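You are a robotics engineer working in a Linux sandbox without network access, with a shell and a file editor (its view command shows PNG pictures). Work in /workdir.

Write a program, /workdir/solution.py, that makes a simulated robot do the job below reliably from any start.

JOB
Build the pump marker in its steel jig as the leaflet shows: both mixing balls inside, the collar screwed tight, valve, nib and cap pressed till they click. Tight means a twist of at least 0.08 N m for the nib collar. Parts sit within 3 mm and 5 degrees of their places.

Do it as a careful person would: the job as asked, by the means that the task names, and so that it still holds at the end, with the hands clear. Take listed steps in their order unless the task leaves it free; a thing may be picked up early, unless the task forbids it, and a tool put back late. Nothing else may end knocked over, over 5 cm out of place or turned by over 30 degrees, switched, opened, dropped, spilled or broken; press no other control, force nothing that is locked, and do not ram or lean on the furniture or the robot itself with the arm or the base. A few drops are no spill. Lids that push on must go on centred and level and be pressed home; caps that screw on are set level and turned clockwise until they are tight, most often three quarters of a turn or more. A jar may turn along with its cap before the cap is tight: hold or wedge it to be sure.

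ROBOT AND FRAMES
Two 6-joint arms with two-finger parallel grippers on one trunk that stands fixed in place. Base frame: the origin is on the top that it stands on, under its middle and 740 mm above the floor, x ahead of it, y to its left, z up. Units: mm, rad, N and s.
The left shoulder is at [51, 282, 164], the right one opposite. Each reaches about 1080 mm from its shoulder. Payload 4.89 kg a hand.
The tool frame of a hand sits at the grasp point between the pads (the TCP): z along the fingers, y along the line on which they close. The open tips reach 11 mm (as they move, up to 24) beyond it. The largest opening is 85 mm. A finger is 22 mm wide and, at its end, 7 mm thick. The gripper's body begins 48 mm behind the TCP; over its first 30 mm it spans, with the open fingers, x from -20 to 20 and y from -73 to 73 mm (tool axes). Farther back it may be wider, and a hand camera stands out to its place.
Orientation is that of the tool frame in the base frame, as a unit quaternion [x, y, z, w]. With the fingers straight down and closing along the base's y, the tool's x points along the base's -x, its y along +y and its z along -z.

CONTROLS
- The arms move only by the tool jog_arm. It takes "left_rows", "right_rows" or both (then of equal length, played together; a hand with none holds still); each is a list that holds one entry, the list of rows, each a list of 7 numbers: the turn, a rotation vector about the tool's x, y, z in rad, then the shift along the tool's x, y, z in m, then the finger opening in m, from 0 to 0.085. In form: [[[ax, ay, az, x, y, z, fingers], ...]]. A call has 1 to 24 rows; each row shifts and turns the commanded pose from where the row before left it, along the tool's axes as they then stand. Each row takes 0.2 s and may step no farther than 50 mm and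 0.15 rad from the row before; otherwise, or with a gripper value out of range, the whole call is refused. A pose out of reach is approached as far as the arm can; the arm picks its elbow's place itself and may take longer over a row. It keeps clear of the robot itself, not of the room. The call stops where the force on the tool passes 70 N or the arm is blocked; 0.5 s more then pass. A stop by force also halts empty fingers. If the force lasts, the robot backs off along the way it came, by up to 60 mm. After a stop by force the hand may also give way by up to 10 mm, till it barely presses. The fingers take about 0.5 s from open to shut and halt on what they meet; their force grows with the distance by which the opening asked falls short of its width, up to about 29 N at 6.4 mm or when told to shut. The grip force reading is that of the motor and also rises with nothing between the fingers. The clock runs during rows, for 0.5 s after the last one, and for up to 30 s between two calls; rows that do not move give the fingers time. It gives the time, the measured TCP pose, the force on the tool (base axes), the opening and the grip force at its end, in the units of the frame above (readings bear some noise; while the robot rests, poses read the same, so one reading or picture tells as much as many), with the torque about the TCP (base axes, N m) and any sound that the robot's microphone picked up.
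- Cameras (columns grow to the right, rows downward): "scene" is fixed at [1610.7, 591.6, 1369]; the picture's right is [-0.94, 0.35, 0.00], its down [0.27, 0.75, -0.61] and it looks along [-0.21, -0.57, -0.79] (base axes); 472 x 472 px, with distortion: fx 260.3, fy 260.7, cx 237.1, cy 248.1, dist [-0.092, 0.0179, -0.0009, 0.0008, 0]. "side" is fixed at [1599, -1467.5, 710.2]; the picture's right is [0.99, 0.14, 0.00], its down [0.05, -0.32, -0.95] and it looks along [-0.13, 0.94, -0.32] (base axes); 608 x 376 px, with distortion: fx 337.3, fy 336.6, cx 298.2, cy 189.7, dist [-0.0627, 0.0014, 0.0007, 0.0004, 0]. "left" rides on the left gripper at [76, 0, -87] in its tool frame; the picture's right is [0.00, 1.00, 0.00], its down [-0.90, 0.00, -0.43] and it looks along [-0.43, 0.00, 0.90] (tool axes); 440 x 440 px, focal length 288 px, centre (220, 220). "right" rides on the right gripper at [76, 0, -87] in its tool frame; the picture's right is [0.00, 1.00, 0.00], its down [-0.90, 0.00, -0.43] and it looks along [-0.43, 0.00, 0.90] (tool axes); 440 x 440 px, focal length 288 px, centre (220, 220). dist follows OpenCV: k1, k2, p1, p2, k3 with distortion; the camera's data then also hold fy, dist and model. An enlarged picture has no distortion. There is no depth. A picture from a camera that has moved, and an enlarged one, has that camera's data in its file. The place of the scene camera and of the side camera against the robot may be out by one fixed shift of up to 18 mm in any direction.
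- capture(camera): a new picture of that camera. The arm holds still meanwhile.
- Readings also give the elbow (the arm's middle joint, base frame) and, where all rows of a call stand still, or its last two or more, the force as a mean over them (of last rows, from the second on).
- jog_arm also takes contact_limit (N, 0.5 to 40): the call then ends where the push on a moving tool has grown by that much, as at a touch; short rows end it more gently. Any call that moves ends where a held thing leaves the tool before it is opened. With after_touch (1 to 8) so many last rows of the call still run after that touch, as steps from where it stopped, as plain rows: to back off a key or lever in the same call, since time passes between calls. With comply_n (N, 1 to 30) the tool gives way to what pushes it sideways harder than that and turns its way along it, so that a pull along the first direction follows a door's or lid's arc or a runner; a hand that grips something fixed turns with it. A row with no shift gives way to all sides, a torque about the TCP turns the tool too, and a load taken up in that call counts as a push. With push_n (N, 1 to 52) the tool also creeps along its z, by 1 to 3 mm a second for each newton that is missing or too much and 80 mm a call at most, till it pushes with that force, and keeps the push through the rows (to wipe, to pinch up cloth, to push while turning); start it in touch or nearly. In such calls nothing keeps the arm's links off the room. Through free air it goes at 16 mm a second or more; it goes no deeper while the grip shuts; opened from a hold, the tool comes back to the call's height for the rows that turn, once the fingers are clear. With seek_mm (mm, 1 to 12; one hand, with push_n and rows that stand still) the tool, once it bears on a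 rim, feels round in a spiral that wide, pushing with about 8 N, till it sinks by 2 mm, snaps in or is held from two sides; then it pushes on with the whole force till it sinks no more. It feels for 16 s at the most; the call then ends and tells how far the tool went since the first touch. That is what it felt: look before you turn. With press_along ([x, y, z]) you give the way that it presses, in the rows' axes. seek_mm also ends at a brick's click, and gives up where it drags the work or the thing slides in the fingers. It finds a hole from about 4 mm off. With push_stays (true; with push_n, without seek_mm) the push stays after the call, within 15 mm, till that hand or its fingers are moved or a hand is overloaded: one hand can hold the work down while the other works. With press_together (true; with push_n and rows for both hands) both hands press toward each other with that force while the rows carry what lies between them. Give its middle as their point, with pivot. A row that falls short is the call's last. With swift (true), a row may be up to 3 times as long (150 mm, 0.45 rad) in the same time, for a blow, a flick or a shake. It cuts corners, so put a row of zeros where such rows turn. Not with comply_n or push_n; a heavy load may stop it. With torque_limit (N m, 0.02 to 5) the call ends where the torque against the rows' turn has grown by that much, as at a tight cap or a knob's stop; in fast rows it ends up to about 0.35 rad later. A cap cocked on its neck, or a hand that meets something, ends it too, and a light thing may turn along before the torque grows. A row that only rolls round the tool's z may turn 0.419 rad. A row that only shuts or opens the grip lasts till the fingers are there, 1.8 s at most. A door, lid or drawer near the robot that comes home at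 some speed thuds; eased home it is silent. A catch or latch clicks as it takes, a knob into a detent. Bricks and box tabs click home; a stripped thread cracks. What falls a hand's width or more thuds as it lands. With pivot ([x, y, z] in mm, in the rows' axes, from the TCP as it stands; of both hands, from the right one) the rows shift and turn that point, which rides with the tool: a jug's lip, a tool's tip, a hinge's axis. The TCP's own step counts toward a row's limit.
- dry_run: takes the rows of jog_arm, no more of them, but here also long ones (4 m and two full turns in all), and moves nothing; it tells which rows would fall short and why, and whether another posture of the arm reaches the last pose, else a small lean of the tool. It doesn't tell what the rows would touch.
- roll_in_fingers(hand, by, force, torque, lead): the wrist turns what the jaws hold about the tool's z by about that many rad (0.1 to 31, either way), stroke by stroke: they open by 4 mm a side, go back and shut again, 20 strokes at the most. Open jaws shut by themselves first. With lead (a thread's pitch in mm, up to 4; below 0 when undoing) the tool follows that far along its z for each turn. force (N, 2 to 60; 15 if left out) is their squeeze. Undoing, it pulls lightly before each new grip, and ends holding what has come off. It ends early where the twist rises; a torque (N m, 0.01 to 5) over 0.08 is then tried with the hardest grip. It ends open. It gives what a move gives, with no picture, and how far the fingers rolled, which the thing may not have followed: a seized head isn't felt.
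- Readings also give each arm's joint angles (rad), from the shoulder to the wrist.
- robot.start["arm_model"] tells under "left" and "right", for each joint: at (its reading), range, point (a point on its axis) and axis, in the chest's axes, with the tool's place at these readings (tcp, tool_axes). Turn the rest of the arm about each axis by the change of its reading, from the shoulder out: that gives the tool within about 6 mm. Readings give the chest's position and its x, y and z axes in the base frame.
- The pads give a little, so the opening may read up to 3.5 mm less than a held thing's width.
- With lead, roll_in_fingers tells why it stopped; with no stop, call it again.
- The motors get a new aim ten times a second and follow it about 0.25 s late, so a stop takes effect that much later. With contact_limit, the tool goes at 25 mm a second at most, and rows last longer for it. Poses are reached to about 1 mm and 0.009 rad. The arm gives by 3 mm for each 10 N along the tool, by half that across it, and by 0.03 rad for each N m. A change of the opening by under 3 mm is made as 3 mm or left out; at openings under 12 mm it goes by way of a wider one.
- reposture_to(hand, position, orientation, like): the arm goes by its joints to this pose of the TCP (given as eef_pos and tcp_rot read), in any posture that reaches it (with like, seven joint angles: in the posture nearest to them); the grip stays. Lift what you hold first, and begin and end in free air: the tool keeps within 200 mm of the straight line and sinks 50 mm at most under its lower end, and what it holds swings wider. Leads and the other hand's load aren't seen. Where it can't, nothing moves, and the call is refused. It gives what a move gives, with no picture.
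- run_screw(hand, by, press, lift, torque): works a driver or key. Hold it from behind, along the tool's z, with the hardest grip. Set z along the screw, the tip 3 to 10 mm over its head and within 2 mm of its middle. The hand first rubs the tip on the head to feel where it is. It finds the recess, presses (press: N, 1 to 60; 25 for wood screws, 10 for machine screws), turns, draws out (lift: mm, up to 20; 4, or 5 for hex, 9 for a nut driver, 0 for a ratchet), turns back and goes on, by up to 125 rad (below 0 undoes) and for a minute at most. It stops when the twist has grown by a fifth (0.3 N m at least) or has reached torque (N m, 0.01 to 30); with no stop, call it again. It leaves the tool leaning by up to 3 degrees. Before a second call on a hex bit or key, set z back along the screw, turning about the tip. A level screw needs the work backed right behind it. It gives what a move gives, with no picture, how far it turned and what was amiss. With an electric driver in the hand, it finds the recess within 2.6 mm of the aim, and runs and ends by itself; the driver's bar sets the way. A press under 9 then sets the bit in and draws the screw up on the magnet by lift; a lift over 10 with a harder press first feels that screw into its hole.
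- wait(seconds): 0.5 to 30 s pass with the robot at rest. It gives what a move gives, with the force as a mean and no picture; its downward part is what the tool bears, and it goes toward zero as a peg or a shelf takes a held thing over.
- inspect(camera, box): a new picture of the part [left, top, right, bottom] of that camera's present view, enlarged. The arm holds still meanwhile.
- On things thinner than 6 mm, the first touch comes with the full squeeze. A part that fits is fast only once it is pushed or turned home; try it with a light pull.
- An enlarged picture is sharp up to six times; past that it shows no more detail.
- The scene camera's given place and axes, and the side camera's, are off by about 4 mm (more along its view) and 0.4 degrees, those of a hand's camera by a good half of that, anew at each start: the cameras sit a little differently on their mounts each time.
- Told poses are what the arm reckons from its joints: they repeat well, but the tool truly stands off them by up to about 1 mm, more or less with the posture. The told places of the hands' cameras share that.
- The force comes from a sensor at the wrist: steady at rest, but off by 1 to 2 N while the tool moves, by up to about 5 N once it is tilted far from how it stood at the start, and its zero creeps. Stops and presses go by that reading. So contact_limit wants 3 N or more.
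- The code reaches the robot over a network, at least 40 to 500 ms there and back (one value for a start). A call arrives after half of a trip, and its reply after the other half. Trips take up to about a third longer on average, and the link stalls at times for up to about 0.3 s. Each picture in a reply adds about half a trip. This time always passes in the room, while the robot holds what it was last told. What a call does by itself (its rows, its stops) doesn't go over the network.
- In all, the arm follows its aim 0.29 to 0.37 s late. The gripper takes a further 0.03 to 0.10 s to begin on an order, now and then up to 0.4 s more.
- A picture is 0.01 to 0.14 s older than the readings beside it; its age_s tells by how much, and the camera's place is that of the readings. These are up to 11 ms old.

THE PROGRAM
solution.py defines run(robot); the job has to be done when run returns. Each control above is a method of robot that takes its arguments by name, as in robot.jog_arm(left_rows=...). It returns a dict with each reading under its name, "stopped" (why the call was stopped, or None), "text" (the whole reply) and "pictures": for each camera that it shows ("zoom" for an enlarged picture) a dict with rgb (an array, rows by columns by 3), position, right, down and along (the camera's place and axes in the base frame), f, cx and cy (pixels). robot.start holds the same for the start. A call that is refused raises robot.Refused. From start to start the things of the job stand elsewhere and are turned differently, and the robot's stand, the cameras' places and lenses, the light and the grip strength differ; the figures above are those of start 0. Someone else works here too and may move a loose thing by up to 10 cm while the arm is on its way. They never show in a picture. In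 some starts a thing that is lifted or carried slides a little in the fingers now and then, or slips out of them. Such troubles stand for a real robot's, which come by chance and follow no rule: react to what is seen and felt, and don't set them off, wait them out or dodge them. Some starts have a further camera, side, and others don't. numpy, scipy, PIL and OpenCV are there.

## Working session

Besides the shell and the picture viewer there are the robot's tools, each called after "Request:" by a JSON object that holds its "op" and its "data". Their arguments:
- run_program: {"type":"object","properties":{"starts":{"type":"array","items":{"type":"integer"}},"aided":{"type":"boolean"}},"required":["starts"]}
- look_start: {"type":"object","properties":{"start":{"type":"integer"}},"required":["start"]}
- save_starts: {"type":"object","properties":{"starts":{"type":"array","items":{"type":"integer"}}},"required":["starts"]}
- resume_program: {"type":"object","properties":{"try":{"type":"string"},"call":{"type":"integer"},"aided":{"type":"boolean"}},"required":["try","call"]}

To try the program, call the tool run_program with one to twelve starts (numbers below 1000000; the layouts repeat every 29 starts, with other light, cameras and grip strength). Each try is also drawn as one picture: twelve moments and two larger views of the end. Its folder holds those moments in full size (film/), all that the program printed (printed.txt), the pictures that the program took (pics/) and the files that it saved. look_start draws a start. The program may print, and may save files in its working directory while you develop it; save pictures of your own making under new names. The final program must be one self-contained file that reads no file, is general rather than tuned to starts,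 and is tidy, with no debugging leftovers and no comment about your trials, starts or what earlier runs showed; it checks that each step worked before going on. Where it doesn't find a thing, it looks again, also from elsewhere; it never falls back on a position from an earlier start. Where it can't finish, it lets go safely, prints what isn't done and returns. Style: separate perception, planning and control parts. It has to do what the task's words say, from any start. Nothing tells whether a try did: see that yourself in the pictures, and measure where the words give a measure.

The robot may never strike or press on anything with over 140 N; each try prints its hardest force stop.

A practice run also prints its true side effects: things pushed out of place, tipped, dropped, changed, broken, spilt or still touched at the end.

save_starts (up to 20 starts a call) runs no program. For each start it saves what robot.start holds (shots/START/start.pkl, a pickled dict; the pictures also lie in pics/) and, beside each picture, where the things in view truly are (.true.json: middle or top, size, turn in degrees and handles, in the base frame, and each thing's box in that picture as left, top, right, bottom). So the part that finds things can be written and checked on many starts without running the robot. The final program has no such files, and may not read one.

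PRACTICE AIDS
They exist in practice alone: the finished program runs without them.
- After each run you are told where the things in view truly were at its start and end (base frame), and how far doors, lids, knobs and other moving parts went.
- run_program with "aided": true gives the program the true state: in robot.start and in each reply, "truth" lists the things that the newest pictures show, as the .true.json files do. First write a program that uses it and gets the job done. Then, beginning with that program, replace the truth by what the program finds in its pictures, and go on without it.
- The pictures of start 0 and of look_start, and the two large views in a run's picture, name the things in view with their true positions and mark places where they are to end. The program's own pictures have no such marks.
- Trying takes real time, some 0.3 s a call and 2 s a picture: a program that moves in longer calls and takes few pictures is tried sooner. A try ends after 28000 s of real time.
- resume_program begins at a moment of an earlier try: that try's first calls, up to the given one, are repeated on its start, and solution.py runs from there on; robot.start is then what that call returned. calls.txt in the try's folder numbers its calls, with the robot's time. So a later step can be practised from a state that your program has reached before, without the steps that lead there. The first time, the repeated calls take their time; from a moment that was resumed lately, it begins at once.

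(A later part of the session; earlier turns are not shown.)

View /workdir/v/m_a.png

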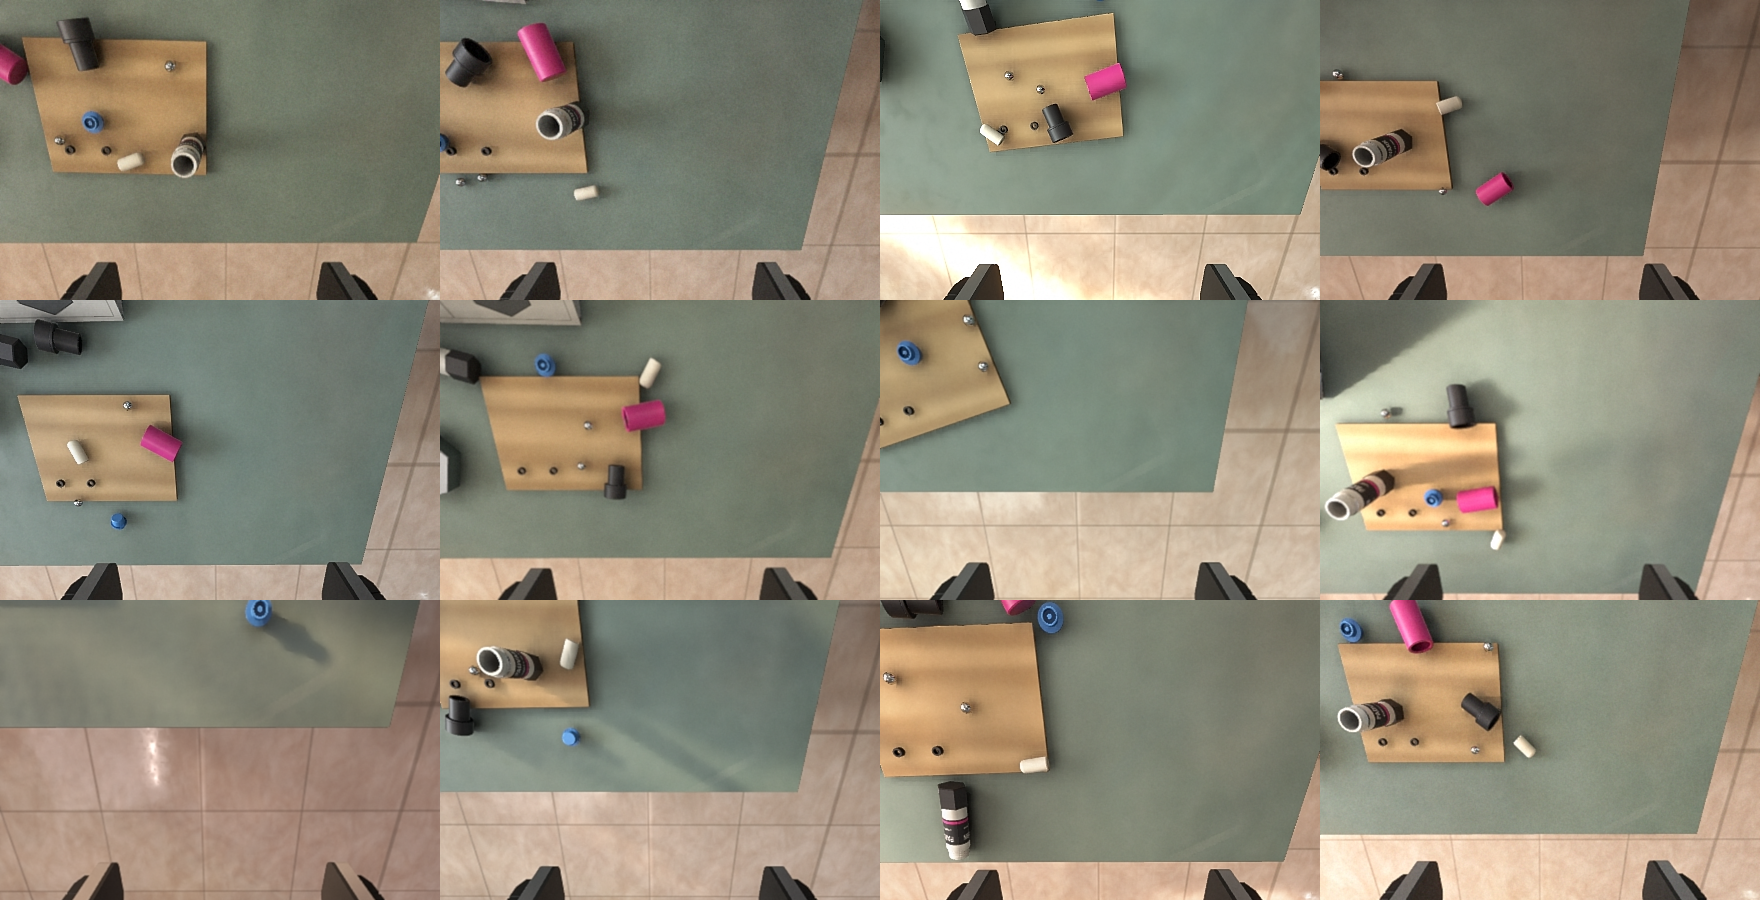

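Request:
{"op": "look_start", "data": {"start": 2}}

```text
time: 0.0
left_eef_pos: [517.9, 216.5, 350.6]
left_tcp_rot: [0.0, 1.0, 0.0, 0.0]
left_contact_force: [-0.2, 0.0, 0.0]
left_ft_torque: [0.01, -0.03, -0.01]
left_grip_width: 85.0
left_grasp_force: 0.0
left_joint angles: [0.147, -0.021, 0.0, 1.583, 1.562, 1.571, 0.148]
left_elbow: [50.0, 414.2, 588.9]
right_eef_pos: [546.1, -127.9, 330.7]
right_tcp_rot: [0.0, 1.0, 0.0, 0.0]
right_contact_force: [-0.1, 0.5, -0.2]
right_ft_torque: [-0.07, -0.01, 0.0]
right_grip_width: 85.0
right_grasp_force: 0.1
right_joint angles: [0.304, 0.141, 0.0, 1.461, 1.6, 1.571, 0.304]
right_elbow: [115.0, -396.0, 585.0]
chest position: [-0.1, 0.0, 164.0]
chest axes: [[1.0, 0.0, 0.0], [0.0, 1.0, 0.0], [0.0, 0.0, 1.0]]
pictures: runs/003_start2/pics/000_scene.png, runs/003_start2/pics/000_right.png, runs/003_start2/pics/000_left.png, runs/003_start2/pics/000_side.png
```

```bash
cd /workdir; cat > lib0.py <<'E'
import numpy as np, math, pickle
from scipy.spatial.transform import Rotation as Rot
def pose(r,h):
    return np.array(r[h+'_eef_pos'],float), Rot.from_quat(r[h+'_tcp_rot']).as_matrix()
DOWN=np.array([[-1,0,0],[0,1,0],[0,0,-1.]])
def rz(a): return Rot.from_rotvec([0,0,a]).as_matrix()
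def ry(a): return Rot.from_rotvec([0,a,0]).as_matrix()
def rx(a): return Rot.from_rotvec([a,0,0]).as_matrix()
class Arm:
    def __init__(s,robot,h):
        s.r=robot;s.h=h;s.last=robot.start;s.p,s.R=pose(robot.start,h);s.g=0.085
    def move(s,p,R,g=None,step=45,**kw):
        if g is not None: s.g=g
        p=np.array(p,float)
        rv=Rot.from_matrix(s.R.T@R).as_rotvec()
        n=max(1,int(math.ceil(max(np.linalg.norm(p-s.p)/step,np.linalg.norm(rv)/0.14))))
        rows=[];Rc=s.R.copy()
        for i in range(n):
            rows.append(list(rv/n)+list(Rc.T@(p-s.p)/n/1000)+[s.g]);Rc=Rc@Rot.from_rotvec(rv/n).as_matrix()
        rows=[[float(v) for v in r] for r in rows]
        for k in range(0,n,24):
            s.last=s.r.jog_arm(**{s.h+'_rows':[rows[k:k+24]]},**kw)
        s.p,s.R=pose(s.last,s.h)
        print('move err',np.round(s.p-p,2),np.round(Rot.from_matrix(R.T@s.R).as_rotvec(),4),s.last['stopped'],s.last[s.h+'_joint angles'],list(s.last['pictures']),s.last['time'])
        return s.last
E
cat > solution.py <<'E'
exec(open('/workdir/lib0.py').read())
def run(robot):
    import os; print(os.getcwd(), [a for a in dir(robot) if not a.startswith('_')])
    R=Arm(robot,'right')
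    R.move([520,-80,330],DOWN)
    print(R.last['text'])
    R.move([470,-80,300],ry(1.15)@DOWN)
    r=robot.capture(camera='right'); print(r['text'])
    r=robot.inspect(camera='right',box=[0,0,220,220]); print(r['text']); print({k:v for k,v in r['pictures']['zoom'].items() if k!='rgb'}, r['pictures']['zoom']['rgb'].shape)
    robot.inspect(camera='right',box=[220,0,440,220])
    robot.inspect(camera='right',box=[0,150,220,370])
    robot.inspect(camera='right',box=[220,150,440,370])
    robot.inspect(camera='side',box=[0,140,180,260])
E
```

```text
(no output)
```

Request:
{"op": "run_program", "data": {"starts": [2], "aided": true}}

```text
start 2: the program ran to its end; ended at 6 s after 8 calls; force stops 0; side effects: pump marker leaflet is still touched; picture: runs/004_start2/film.png
truly, at the start (base frame, mm): steel marker jig middle [397.0, -116.0, 15.0], turned -52.0 degrees; marker barrel middle [337.0, 64.0, 31.0], turned 85.0 degrees; mixing ball middle [448.0, 136.0, 14.0], turned -11.0 degrees; mixing ball middle [432.0, 95.0, 14.0], turned 162.0 degrees; nib collar middle [490.0, 155.0, 23.0], turned 167.0 degrees; felt nib middle [506.0, 61.0, 16.0], turned 142.0 degrees; pump marker cap middle [439.0, 223.0, 23.0], turned -164.0 degrees; marker parts board middle [448.0, 141.0, 8.0], turned 97.0 degrees; pump marker leaflet middle [203.0, -80.0, 133.0], turned 88.0 degrees
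truly, at the end (base frame, mm): steel marker jig middle [397.0, -116.0, 15.0], turned -52.0 degrees; marker barrel middle [338.0, 65.0, 33.0], turned 84.0 degrees; mixing ball middle [448.0, 136.0, 14.0], turned -11.0 degrees; mixing ball middle [432.0, 95.0, 14.0], turned 163.0 degrees; pump valve middle [337.0, 215.0, 12.0], turned 116.0 degrees; nib collar middle [490.0, 155.0, 23.0], turned 167.0 degrees; felt nib middle [506.0, 61.0, 16.0], turned 142.0 degrees; pump marker cap middle [439.0, 223.0, 23.0], turned -164.0 degrees; pump marker leaflet middle [210.0, -80.0, 133.0], turned 89.0 degrees; marker parts board middle [448.0, 142.0, 8.0], turned 97.0 degrees
/workdir/runs/004_start2 ['Refused', 'start']
move err [ 0.1  0.5 -0.4] [0.002 0.    0.   ] None [0.401, 0.154, 0.0, 1.449, 1.602, 1.573, 0.401] [] 1.2
time: 1.2
left_eef_pos: [517.9, 216.5, 350.5]
left_tcp_rot: [0.0, 1.0, 0.0, 0.0]
left_contact_force: [0.1, 0.1, 0.2]
left_ft_torque: [-0.01, -0.01, 0.0]
left_grip_width: 85.0
left_grasp_force: 0.1
left_joint angles: [0.147, -0.021, 0.0, 1.583, 1.562, 1.571, 0.148]
left_elbow: [50.0, 414.2, 588.9]
right_eef_pos: [520.1, -79.5, 329.6]
right_tcp_rot: [0.0, 1.0, -0.001, 0.0]
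right_contact_force: [0.4, -0.6, 0.5]
right_ft_torque: [0.08, 0.06, -0.01]
right_grip_width: 85.0
right_grasp_force: 0.0
right_joint angles: [0.401, 0.154, 0.0, 1.449, 1.602, 1.573, 0.401]
right_elbow: [116.9, -387.9, 583.8]
right joints allow a turn about the tool's z of: [2.618, -3.316]
chest position: [-0.1, 0.0, 164.0]
chest axes: [[1.0, 0.0, 0.0], [0.0, 1.0, 0.0], [0.0, 0.0, 1.0]]
move err [0.3 0.2 0.8] [-0.0023 -0.004  -0.0039] None [0.305, 0.686, 0.0, 0.89, 0.447, 1.292, 0.126] [] 3.9
taken
2.00 times; it has an f, cx and cy of its own
{'position': array([518.5, -80.2, 404.1]), 'right': array([-3.0e-04,  1.0e+00,  3.5e-03]), 'down': array([ 0.7623,  0.0025, -0.6472]), 'along': array([-0.6472,  0.0025, -0.7623]), 'f': 575.6, 'cx': 440.0, 'cy': 440.0, 'age_s': 0.112} (440, 440, 3)
```

```bash
cd /workdir; ls -R runs/004_start2; cat runs/004_start2/calls.txt
```

```text
runs/004_start2:
calls.txt
film
film.png
pics
printed.txt
solution.py

runs/004_start2/film:
00_0s.png
01_0s.png
02_0s.png
03_5s.png
04_5s.png
05_5s.png
06_5s.png
07_5s.png
08_5s.png
09_6s.png
10_6s.png
11_6s.png

runs/004_start2/pics:
000_left.json
000_left.png
000_right.json
000_right.png
000_scene.json
000_scene.png
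000_side.json
000_side.png
003_right.json
003_right.png
004_zoom.json
004_zoom.png
005_zoom.json
005_zoom.png
006_zoom.json
006_zoom.png
007_zoom.json
007_zoom.png
009_zoom.json
009_zoom.png
1 1.2 s jog_arm
2 3.9 s jog_arm
3 4.1 s capture
4 4.4 s inspect
5 4.7 s inspect
6 5.0 s inspect
7 5.3 s inspect
8 5.6 s inspect
```

View /workdir/runs/004_start2/film.png

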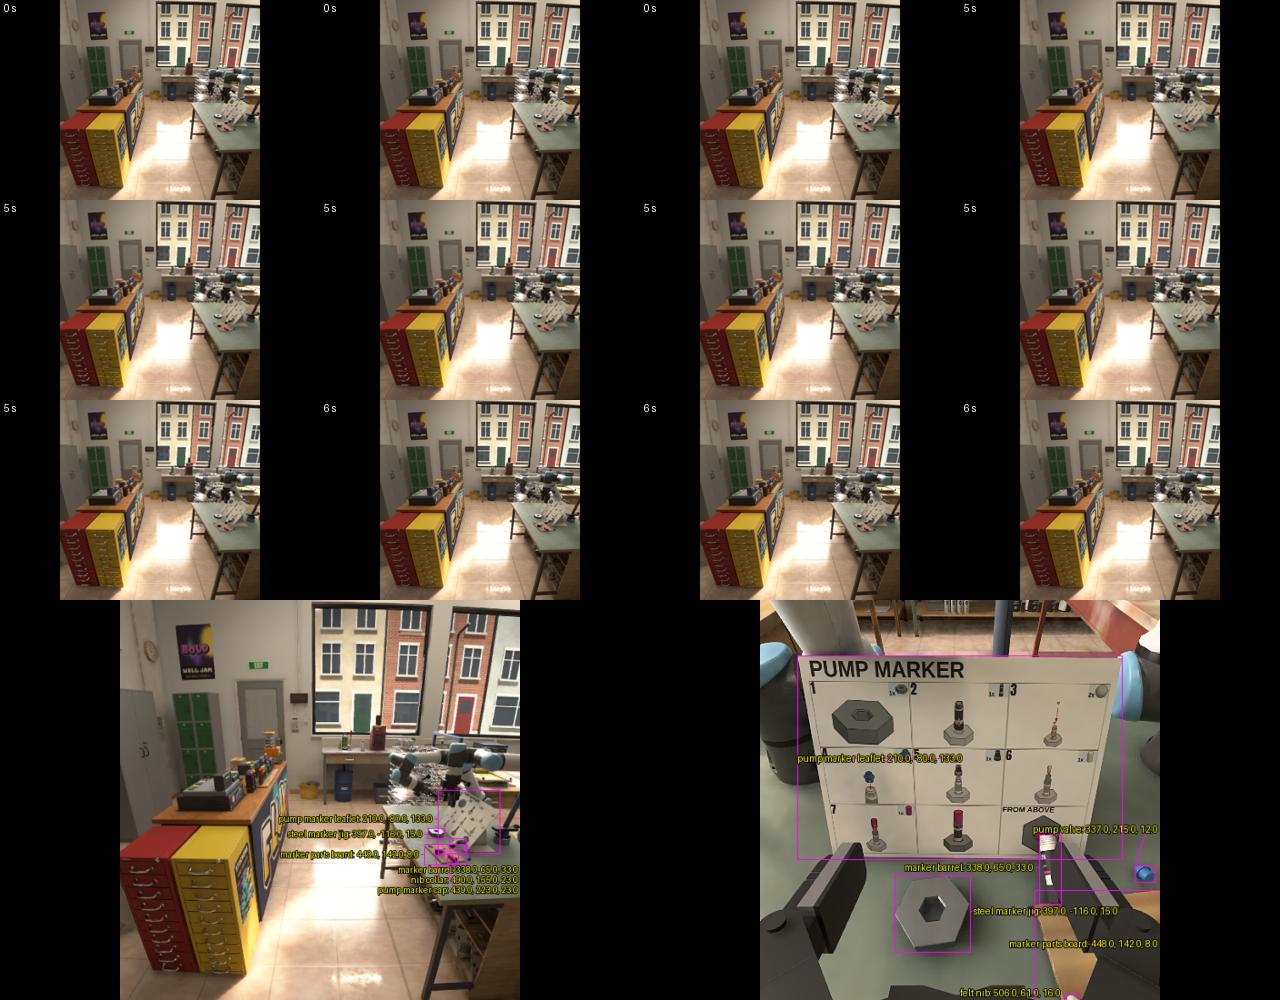

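```bash
cd /workdir; python3 -c "
from PIL import Image
import numpy as np
p='runs/004_start2/pics/'
a=[np.array(Image.open(p+f'00{i}_zoom.png').convert('RGB')) for i in (4,5,6,7)]
im=np.vstack([np.hstack(a[:2])[:300],np.hstack(a[2:])[:300]])
Image.fromarray(im).resize((1760,1200),Image.LANCZOS).save('v/leaf.png')
"
```

```text
(no output)
```

View /workdir/v/leaf.png

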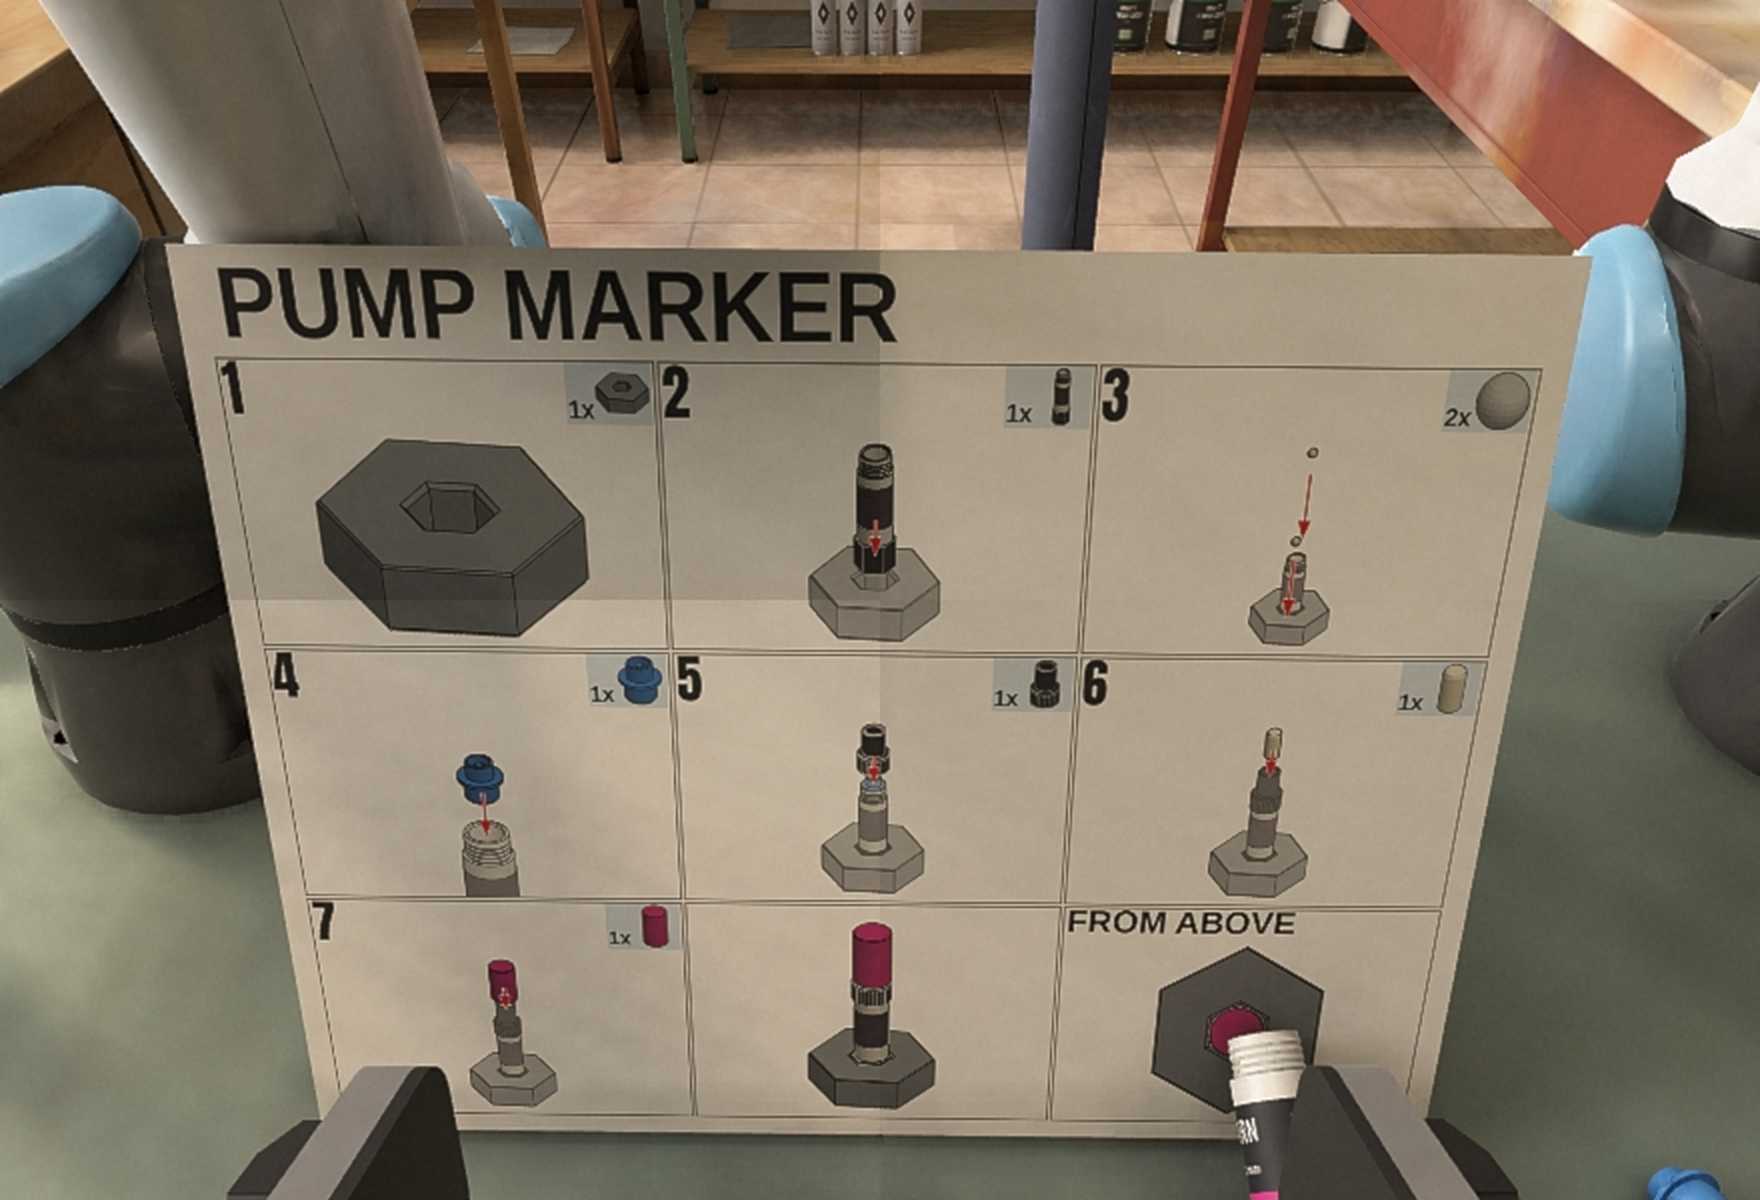

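```bash
cd /workdir; cat >> lib0.py <<'E'
def proj(pic,P):
    d=np.array(P,float)-pic['position']; z=d@pic['along']
    return np.array([pic['cx']+pic['f']*(d@pic['right'])/z,pic['cy']+pic['f']*(d@pic['down'])/z])
def zoom_at(robot,cam,pic,P,half):
    u=proj(pic,P); u=np.clip(u,half,440-half)
    return robot.inspect(camera=cam,box=[int(u[0]-half),int(u[1]-half),int(u[0]-half)+2*half,int(u[1]-half)+2*half])
E
cat > solution.py <<'E'
exec(open('/workdir/lib0.py').read())
def run(robot):
    R=Arm(robot,'right')
    R.move([520,-80,330],DOWN)
    R.move([420,-80,240],ry(0.9)@DOWN)
    r=robot.capture(camera='right'); pic=r['pictures']['right']
    print(r['truth'])
    for dy in (-135,0,135):
        for z in (200,120,40):
            x=203+96-(z/265)*150
            zoom_at(robot,'right',pic,[x,-80+dy,z],55)
E
```

```text
(no output)
```

Request:
{"op": "run_program", "data": {"starts": [2], "aided": true}}

```text
start 2: the program ran to its end; ended at 6 s after 12 calls; force stops 0; side effects: none; picture: runs/005_start2/film.png
truly, at the start (base frame, mm): steel marker jig middle [397.0, -116.0, 15.0], turned -52.0 degrees; marker barrel middle [337.0, 64.0, 31.0], turned 85.0 degrees; mixing ball middle [448.0, 136.0, 14.0], turned -11.0 degrees; mixing ball middle [432.0, 95.0, 14.0], turned 162.0 degrees; nib collar middle [490.0, 155.0, 23.0], turned 167.0 degrees; felt nib middle [506.0, 61.0, 16.0], turned 142.0 degrees; pump marker cap middle [439.0, 223.0, 23.0], turned -164.0 degrees; marker parts board middle [448.0, 141.0, 8.0], turned 97.0 degrees; pump marker leaflet middle [203.0, -80.0, 133.0], turned 88.0 degrees
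truly, at the end (base frame, mm): steel marker jig middle [397.0, -116.0, 15.0], turned -52.0 degrees; marker barrel middle [337.0, 64.0, 31.0], turned 85.0 degrees; mixing ball middle [448.0, 136.0, 14.0], turned -11.0 degrees; mixing ball middle [432.0, 95.0, 14.0], turned 162.0 degrees; nib collar middle [490.0, 155.0, 23.0], turned 167.0 degrees; felt nib middle [506.0, 61.0, 16.0], turned 142.0 degrees; pump marker cap middle [439.0, 223.0, 23.0], turned -164.0 degrees; pump marker leaflet middle [203.0, -80.0, 133.0], turned 88.0 degrees; marker parts board middle [448.0, 141.0, 8.0], turned 97.0 degrees
move err [ 0.1  0.5 -0.4] [0.002 0.    0.   ] None [0.401, 0.154, 0.0, 1.449, 1.602, 1.573, 0.401] [] 1.2
move err [0.  0.4 0.9] [ 0.0017 -0.0022 -0.0036] None [0.346, 0.447, 0.0, 1.326, 0.906, 1.302, 0.218] [] 3.5
[{'name': 'steel marker jig', 'centre': [397.0, -116.0, 15.0], 'size': [90.0, 104.0, 30.0], 'yaw': -52.0, 'tilt': 0, 'foot_top_z': [0.0, 30.0]}, {'name': 'marker barrel', 'centre': [337.0, 64.0, 31.0], 'size': [29.0, 33.0, 99.0], 'yaw': 85.0, 'tilt': 69, 'foot_top_z': [-7.0, 70.0]}, {'name': 'mixing ball', 'centre': [448.0, 136.0, 14.0], 'size': [12.0, 12.0, 12.0], 'yaw': -11.0, 'tilt': 1, 'foot_top_z': [8.0, 20.0]}, {'name': 'mixing ball', 'centre': [432.0, 95.0, 14.0], 'size': [12.0, 12.0, 12.0], 'yaw': 162.0, 'tilt': 1, 'foot_top_z': [8.0, 20.0]}, {'name': 'nib collar', 'centre': [490.0, 155.0, 23.0], 'size': [32.0, 32.0, 45.0], 'yaw': 167.0, 'tilt': 100, 'foot_top_z': [2.0, 45.0]}, {'name': 'felt nib', 'centre': [506.0, 61.0, 16.0], 'size': [16.0, 16.0, 32.0], 'yaw': 142.0, 'tilt': 90, 'foot_top_z': [6.0, 25.0]}, {'name': 'pump marker cap', 'centre': [439.0, 223.0, 23.0], 'size': [31.0, 31.0, 48.0], 'yaw': -164.0, 'tilt': 91, 'foot_top_z': [4.0, 43.0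]}, {'name': 'pump marker leaflet', 'centre': [203.0, -80.0, 133.0], 'size': [420.0, 193.0, 265.0], 'yaw': 88.0, 'tilt': 0, 'foot_top_z': [0.0, 265.0]}, {'name': 'marker parts board', 'centre': [448.0, 141.0, 8.0], 'size': [200.0, 150.0, 15.0], 'yaw': 97.0, 'tilt': 0, 'foot_top_z': [0.0, 15.0]}]
```

```bash
cd /workdir; cat > mont.py <<'E'
import sys,numpy as np
from PIL import Image, ImageDraw
def mont(files,out,cols=3,size=440,label=True):
    ims=[]
    for f in files:
        im=Image.open(f).convert('RGB') if isinstance(f,str) else Image.fromarray(f)
        s=size/max(im.size); im=im.resize((int(im.size[0]*s),int(im.size[1]*s)),Image.LANCZOS)
        c=Image.new('RGB',(size,size)); c.paste(im,(0,0))
        if label and isinstance(f,str): ImageDraw.Draw(c).text((3,3),'/'.join(f.split('/')[-3:]).replace('pics/',''),fill=(255,255,0))
        ims.append(np.array(c))
    while len(ims)%cols: ims.append(np.zeros_like(ims[0]))
    Image.fromarray(np.vstack([np.hstack(ims[k:k+cols]) for k in range(0,len(ims),cols)])).save(out)
if __name__=='__main__':
    mont(sys.argv[4:],sys.argv[1],int(sys.argv[2]),int(sys.argv[3]))
E
python3 mont.py v/leaf2.png 3 440 runs/005_start2/pics/*zoom.png
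```

```text
(no output)
```

View /workdir/v/leaf2.png

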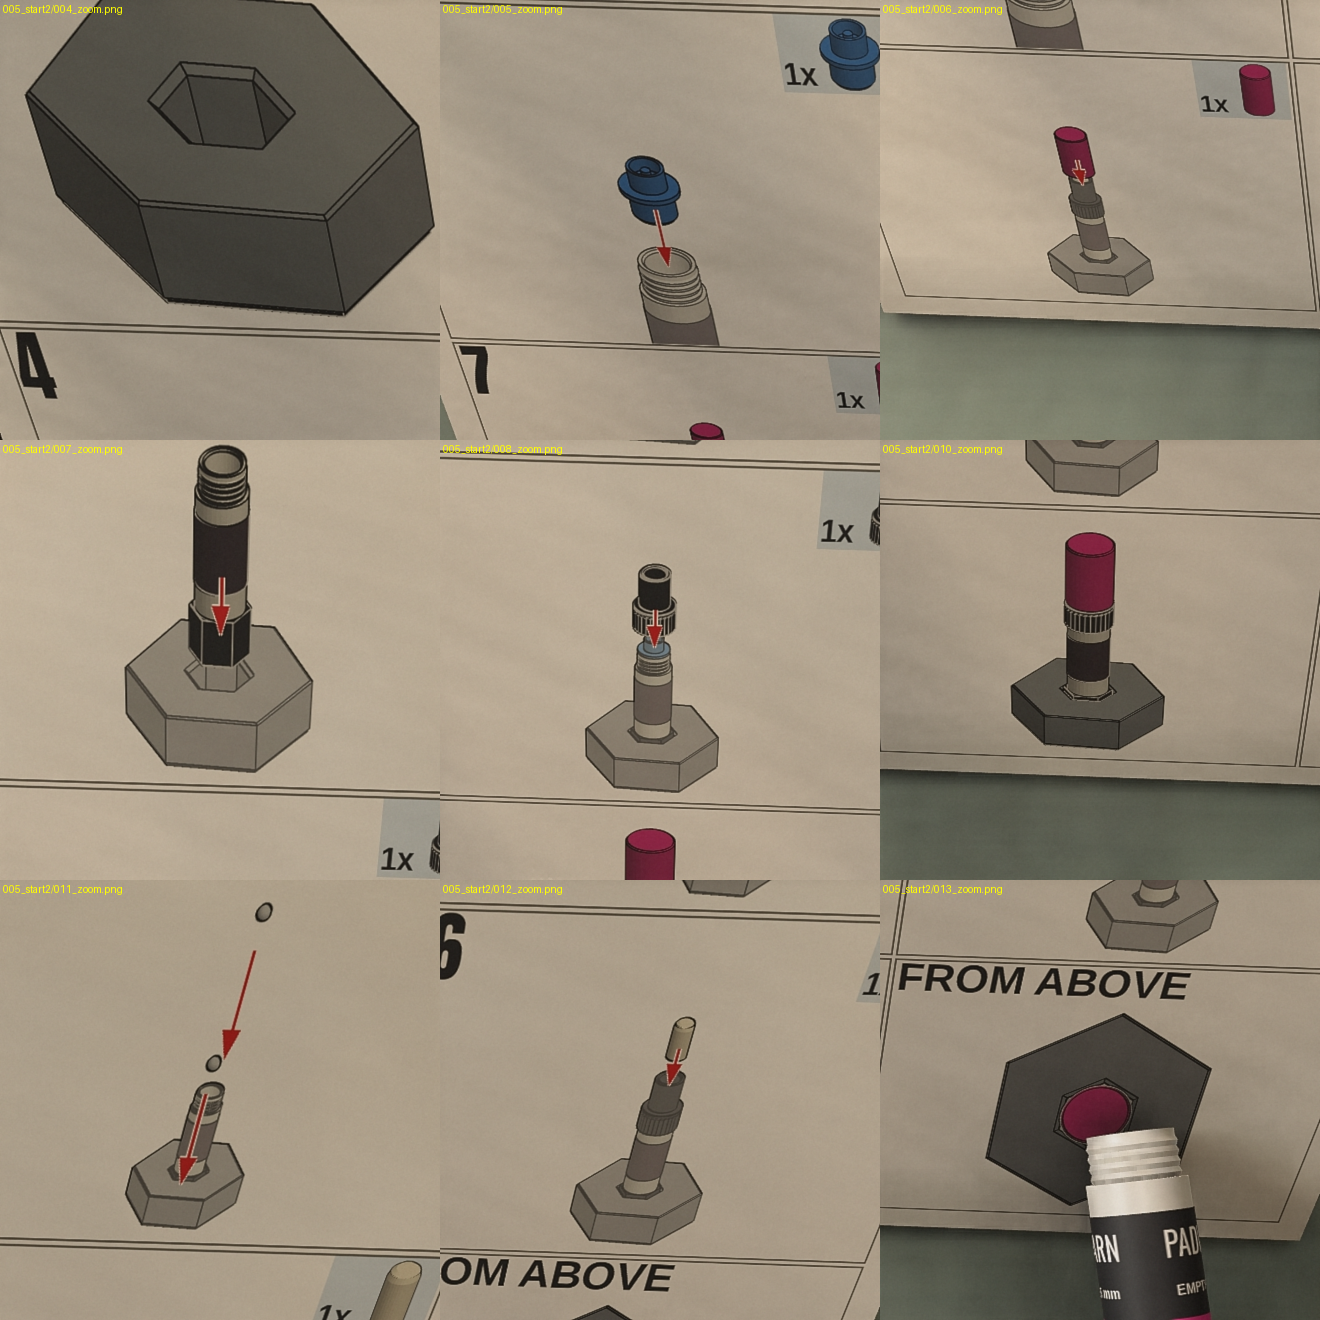

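```bash
cd /workdir; cat > solution.py <<'E'
exec(open('/workdir/lib0.py').read())
import time
def run(robot):
    A=Arm(robot,'left')
    R=Arm(robot,'right')
    R.move([450,-420,330],DOWN)
    A.move([500,150,330],DOWN)
    r=robot.capture(camera='left')
    T=[t for t in r['truth'] if 'size' in t and 'leaflet' not in t['name']]
    log=[]
    for t in T:
        c=np.array(t['centre'])
        A.move([c[0]+76,c[1],150],DOWN)
        r=robot.capture(camera='left'); pic=r['pictures']['left']
        half=37 if max(t['size'])<50 else 80
        if 'board' in t['name']: continue
        z=zoom_at(robot,'left',pic,c,half)
        log.append((t['name'],z))
        A.move([c[0]-20,c[1],140],DOWN)
        r=robot.capture(camera='left'); pic=r['pictures']['left']
        z=zoom_at(robot,'left',pic,c,half)
        log.append((t['name'],z))
    pickle.dump(log,open('log.pkl','wb'))
E
```

```text
(no output)
```

Request:
{"op": "run_program", "data": {"starts": [0,4], "aided": true}}

```text
start 0: the program ran to its end; ended at 42 s after 53 calls; force stops 0; side effects: none; picture: runs/006_start0/film.png
truly, at the start (base frame, mm): steel marker jig middle [483.0, -121.0, 15.0], turned -45.0 degrees; marker barrel middle [493.0, 222.0, 58.0], turned 8.0 degrees; mixing ball middle [407.0, 201.0, 14.0], turned -125.0 degrees; mixing ball middle [487.0, 60.0, 14.0], turned -26.0 degrees; pump valve middle [465.0, 108.0, 19.0], turned 4.0 degrees; nib collar middle [388.0, 111.0, 23.0], turned -36.0 degrees; felt nib middle [513.0, 145.0, 16.0], turned 20.0 degrees; pump marker cap middle [400.0, 14.0, 16.0], turned -35.0 degrees; marker parts board middle [456.0, 140.0, 8.0], turned 89.0 degrees
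truly, at the end (base frame, mm): steel marker jig middle [483.0, -121.0, 15.0], turned -45.0 degrees; marker barrel middle [493.0, 222.0, 58.0], turned 8.0 degrees; mixing ball middle [407.0, 201.0, 14.0], turned -125.0 degrees; mixing ball middle [487.0, 60.0, 14.0], turned -26.0 degrees; pump valve middle [465.0, 108.0, 19.0], turned 4.0 degrees; nib collar middle [388.0, 111.0, 23.0], turned -36.0 degrees; felt nib middle [513.0, 145.0, 16.0], turned 20.0 degrees; pump marker cap middle [400.0, 14.0, 16.0], turned -35.0 degrees; marker parts board middle [456.0, 140.0, 8.0], turned 89.0 degrees; pump marker leaflet middle [200.0, -62.0, 133.0], turned 97.0 degrees
move err [-0.5  0.6 -0.1] [-0.004 -0.004  0.   ] None [-0.353, -0.304, 0.0, 1.868, 1.566, 1.566, -0.353] [] 1.9
move err [-0.1 -0.3  0.3] [-0.004  0.002  0.   ] None [0.29, 0.019, 0.0, 1.593, 1.609, 1.574, 0.29] [] 3.3
move err [ 0.  -0.3  1.5] [0.004 0.    0.   ] None [0.642, 0.625, 0.0, 1.244, 1.871, 1.567, 0.642] [] 6.8
move err [1.1 0.  0.1] [0.004 0.    0.   ] None [0.728, 0.494, 0.0, 1.487, 1.983, 1.567, 0.728] [] 9.5
move err [-0.4  0.2  1.2] [ 0.    -0.002  0.   ] None [0.124, 0.199, 0.0, 1.869, 2.072, 1.571, 0.122] [] 12.5
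move err [-1.  -0.6 -0.3] [-0.002 -0.006  0.   ] None [0.154, 0.009, 0.0, 2.121, 2.135, 1.573, 0.154] [] 14.3
move err [ 1.4 -0.2  0. ] [-0.006  0.006  0.   ] None [0.195, 0.049, 0.0, 2.044, 2.086, 1.576, 0.195] [] 15.8
move err [-0.1  0.2  0.1] [ 0.006 -0.004  0.   ] None [0.239, -0.161, 0.0, 2.272, 2.117, 1.564, 0.239] [] 17.7
move err [-0.4  0.5 -1.1] [-0.002  0.008  0.   ] None [0.401, 0.365, 0.0, 1.655, 2.011, 1.571, 0.403] [] 21.0
move err [-0.4  0.4  0.2] [ 0.    -0.004 -0.002] None [0.475, 0.206, 0.0, 1.895, 2.105, 1.573, 0.476] [] 22.9
move err [ 0.4 -1.3 -0.4] [ 0.    -0.002 -0.002] None [0.342, 0.265, 0.0, 1.791, 2.058, 1.571, 0.342] [] 25.4
move err [-0.4  0.7  0.6] [-0.002  0.002  0.008] None [0.407, 0.099, 0.0, 2.019, 2.117, 1.573, 0.4] [] 27.2
move err [ 0.2 -0.1 -0.7] [ 0.002 -0.002 -0.002] None [0.386, 0.119, 0.0, 1.972, 2.093, 1.571, 0.387] [] 28.9
move err [0.2 0.  0.5] [-0.002  0.002 -0.002] None [0.475, -0.042, 0.0, 2.166, 2.122, 1.571, 0.476] [] 30.8
move err [ 0.4  0.3 -0.4] [ 0.002  0.002 -0.002] None [0.251, 0.314, 0.0, 1.724, 2.037, 1.569, 0.253] [] 33.4
move err [-0.7  0.   0.3] [ 0.002 -0.002 -0.002] None [0.3, 0.138, 0.0, 1.977, 2.117, 1.569, 0.302] [] 35.3
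move err [-0.3 -0.6 -0.2] [-0.002  0.002  0.006] None [0.543, 0.283, 0.0, 1.766, 2.047, 1.573, 0.536] [] 37.3
move err [ 0.   0.8 -0.2] [ 0.     0.    -0.004] None [0.641, 0.148, 0.0, 1.965, 2.115, 1.571, 0.644] [] 39.4
move err [ 0.5 -0.6  0.6] [ 0.004  0.004 -0.004] None [0.288, 0.211, 0.0, 1.857, 2.066, 1.567, 0.29] [] 41.6

start 4: the program ran to its end; ended at 42 s after 53 calls; force stops 0; side effects: none; picture: runs/006_start4/film.png
truly, at the start (base frame, mm): steel marker jig middle [423.0, -56.0, 15.0], turned 91.0 degrees; marker barrel middle [358.0, 10.0, 14.0], turned -103.0 degrees; mixing ball middle [428.0, 180.0, 14.0], turned 12.0 degrees; mixing ball middle [565.0, 86.0, 14.0], turned 130.0 degrees; pump valve middle [598.0, 141.0, 12.0], turned -27.0 degrees; nib collar middle [354.0, 109.0, 15.0], turned -16.0 degrees; felt nib middle [487.0, 102.0, 16.0], turned -71.0 degrees; pump marker cap middle [475.0, 222.0, 23.0], turned -26.0 degrees; marker parts board middle [490.0, 135.0, 8.0], turned 90.0 degrees; pump marker leaflet middle [241.0, -26.0, 133.0], turned 91.0 degrees
truly, at the end (base frame, mm): steel marker jig middle [423.0, -56.0, 15.0], turned 91.0 degrees; marker barrel middle [358.0, 10.0, 14.0], turned -103.0 degrees; mixing ball middle [565.0, 86.0, 14.0], turned 130.0 degrees; pump valve middle [598.0, 141.0, 12.0], turned -27.0 degrees; nib collar middle [354.0, 109.0, 15.0], turned -16.0 degrees; felt nib middle [487.0, 102.0, 16.0], turned -71.0 degrees; pump marker cap middle [475.0, 222.0, 23.0], turned -26.0 degrees; marker parts board middle [490.0, 135.0, 8.0], turned 90.0 degrees; pump marker leaflet middle [241.0, -26.0, 133.0], turned 91.0 degrees
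move err [-0.2  0.1  0.5] [-0.006 -0.004  0.   ] None [-0.354, -0.304, 0.0, 1.868, 1.566, 1.566, -0.354] [] 2.0
move err [-0.5 -0.4 -0.1] [-0.002  0.     0.   ] None [0.29, 0.016, 0.0, 1.597, 1.613, 1.573, 0.291] [] 3.7
move err [0.7 0.3 0.5] [-0.002  0.     0.   ] None [0.616, 0.426, 0.0, 1.56, 1.984, 1.573, 0.618] [] 6.2
move err [ 0.3 -0.1  0.1] [ 0.002 -0.002 -0.002] None [0.716, 0.302, 0.0, 1.768, 2.073, 1.571, 0.717] [] 8.2
move err [-0.3 -0.4 -0.4] [0.004 0.    0.   ] None [0.586, 0.222, 0.0, 1.847, 2.07, 1.567, 0.588] [] 10.1
move err [ 0.   0.5 -0.1] [ 0.002 -0.002 -0.002] None [0.7, 0.099, 0.0, 2.023, 2.124, 1.573, 0.702] [] 12.1
move err [ 0.8 -0.8  0.9] [-0.002  0.006  0.   ] None [0.229, 0.113, 0.0, 1.974, 2.08, 1.571, 0.229] [] 14.7
move err [-0.2  0.6 -0.7] [-0.002 -0.004  0.   ] None [0.283, -0.077, 0.0, 2.204, 2.129, 1.574, 0.283] [] 16.8
move err [-0.5 -1.5 -0.4] [-0.004  0.002  0.   ] None [0.325, 0.478, 0.0, 1.484, 1.958, 1.574, 0.323] [] 19.6
move err [0.7 1.  0.1] [ 0.008 -0.004  0.   ] None [0.37, 0.305, 0.0, 1.765, 2.075, 1.566, 0.368] [] 21.6
move err [-0.4 -0.8 -0.3] [-0.002  0.004  0.   ] None [0.229, 0.487, 0.0, 1.47, 1.953, 1.573, 0.229] [] 23.8
move err [0.2 0.4 0.2] [-0.002 -0.002  0.   ] None [0.265, 0.307, 0.0, 1.761, 2.07, 1.573, 0.265] [] 25.9
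move err [0.3 0.3 0.1] [-0.004 -0.002  0.   ] None [0.419, 0.059, 0.0, 2.037, 2.096, 1.574, 0.419] [] 28.1
move err [-0.3  0.8  0.5] [0.008 0.006 0.   ] None [0.513, -0.103, 0.0, 2.222, 2.117, 1.562, 0.513] [] 30.1
move err [ 0.8 -1.2  0.6] [-0.004  0.004  0.   ] None [0.339, 0.314, 0.0, 1.719, 2.03, 1.573, 0.339] [] 32.8
move err [-0.6  0.7 -0.2] [-0.002 -0.006  0.   ] None [0.401, 0.145, 0.0, 1.97, 2.121, 1.574, 0.401] [] 34.8
move err [ 0.2 -0.5 -1.3] [ 0.004 -0.002  0.   ] None [0.127, 0.168, 0.0, 1.916, 2.086, 1.567, 0.126] [] 37.0
move err [0.5 0.2 0.7] [ 0.002 -0.006  0.   ] None [0.155, -0.031, 0.0, 2.157, 2.131, 1.569, 0.155] [] 39.0
move err [-0.5 -1.  -1. ] [-0.006  0.012  0.   ] None [0.283, 0.286, 0.0, 1.761, 2.033, 1.573, 0.283] [] 41.2
```

```bash
cd /workdir; ls runs
```

```text
003_start2
004_start2
005_start2
006_start0
006_start4
```

```bash
cd /workdir; python3 mont.py v/a.png 4 440 runs/006_start0/pics/*zoom.png;  python3 mont.py v/b.png 4 440 runs/006_start4/pics/*zoom.png
```

```text
(no output)
```

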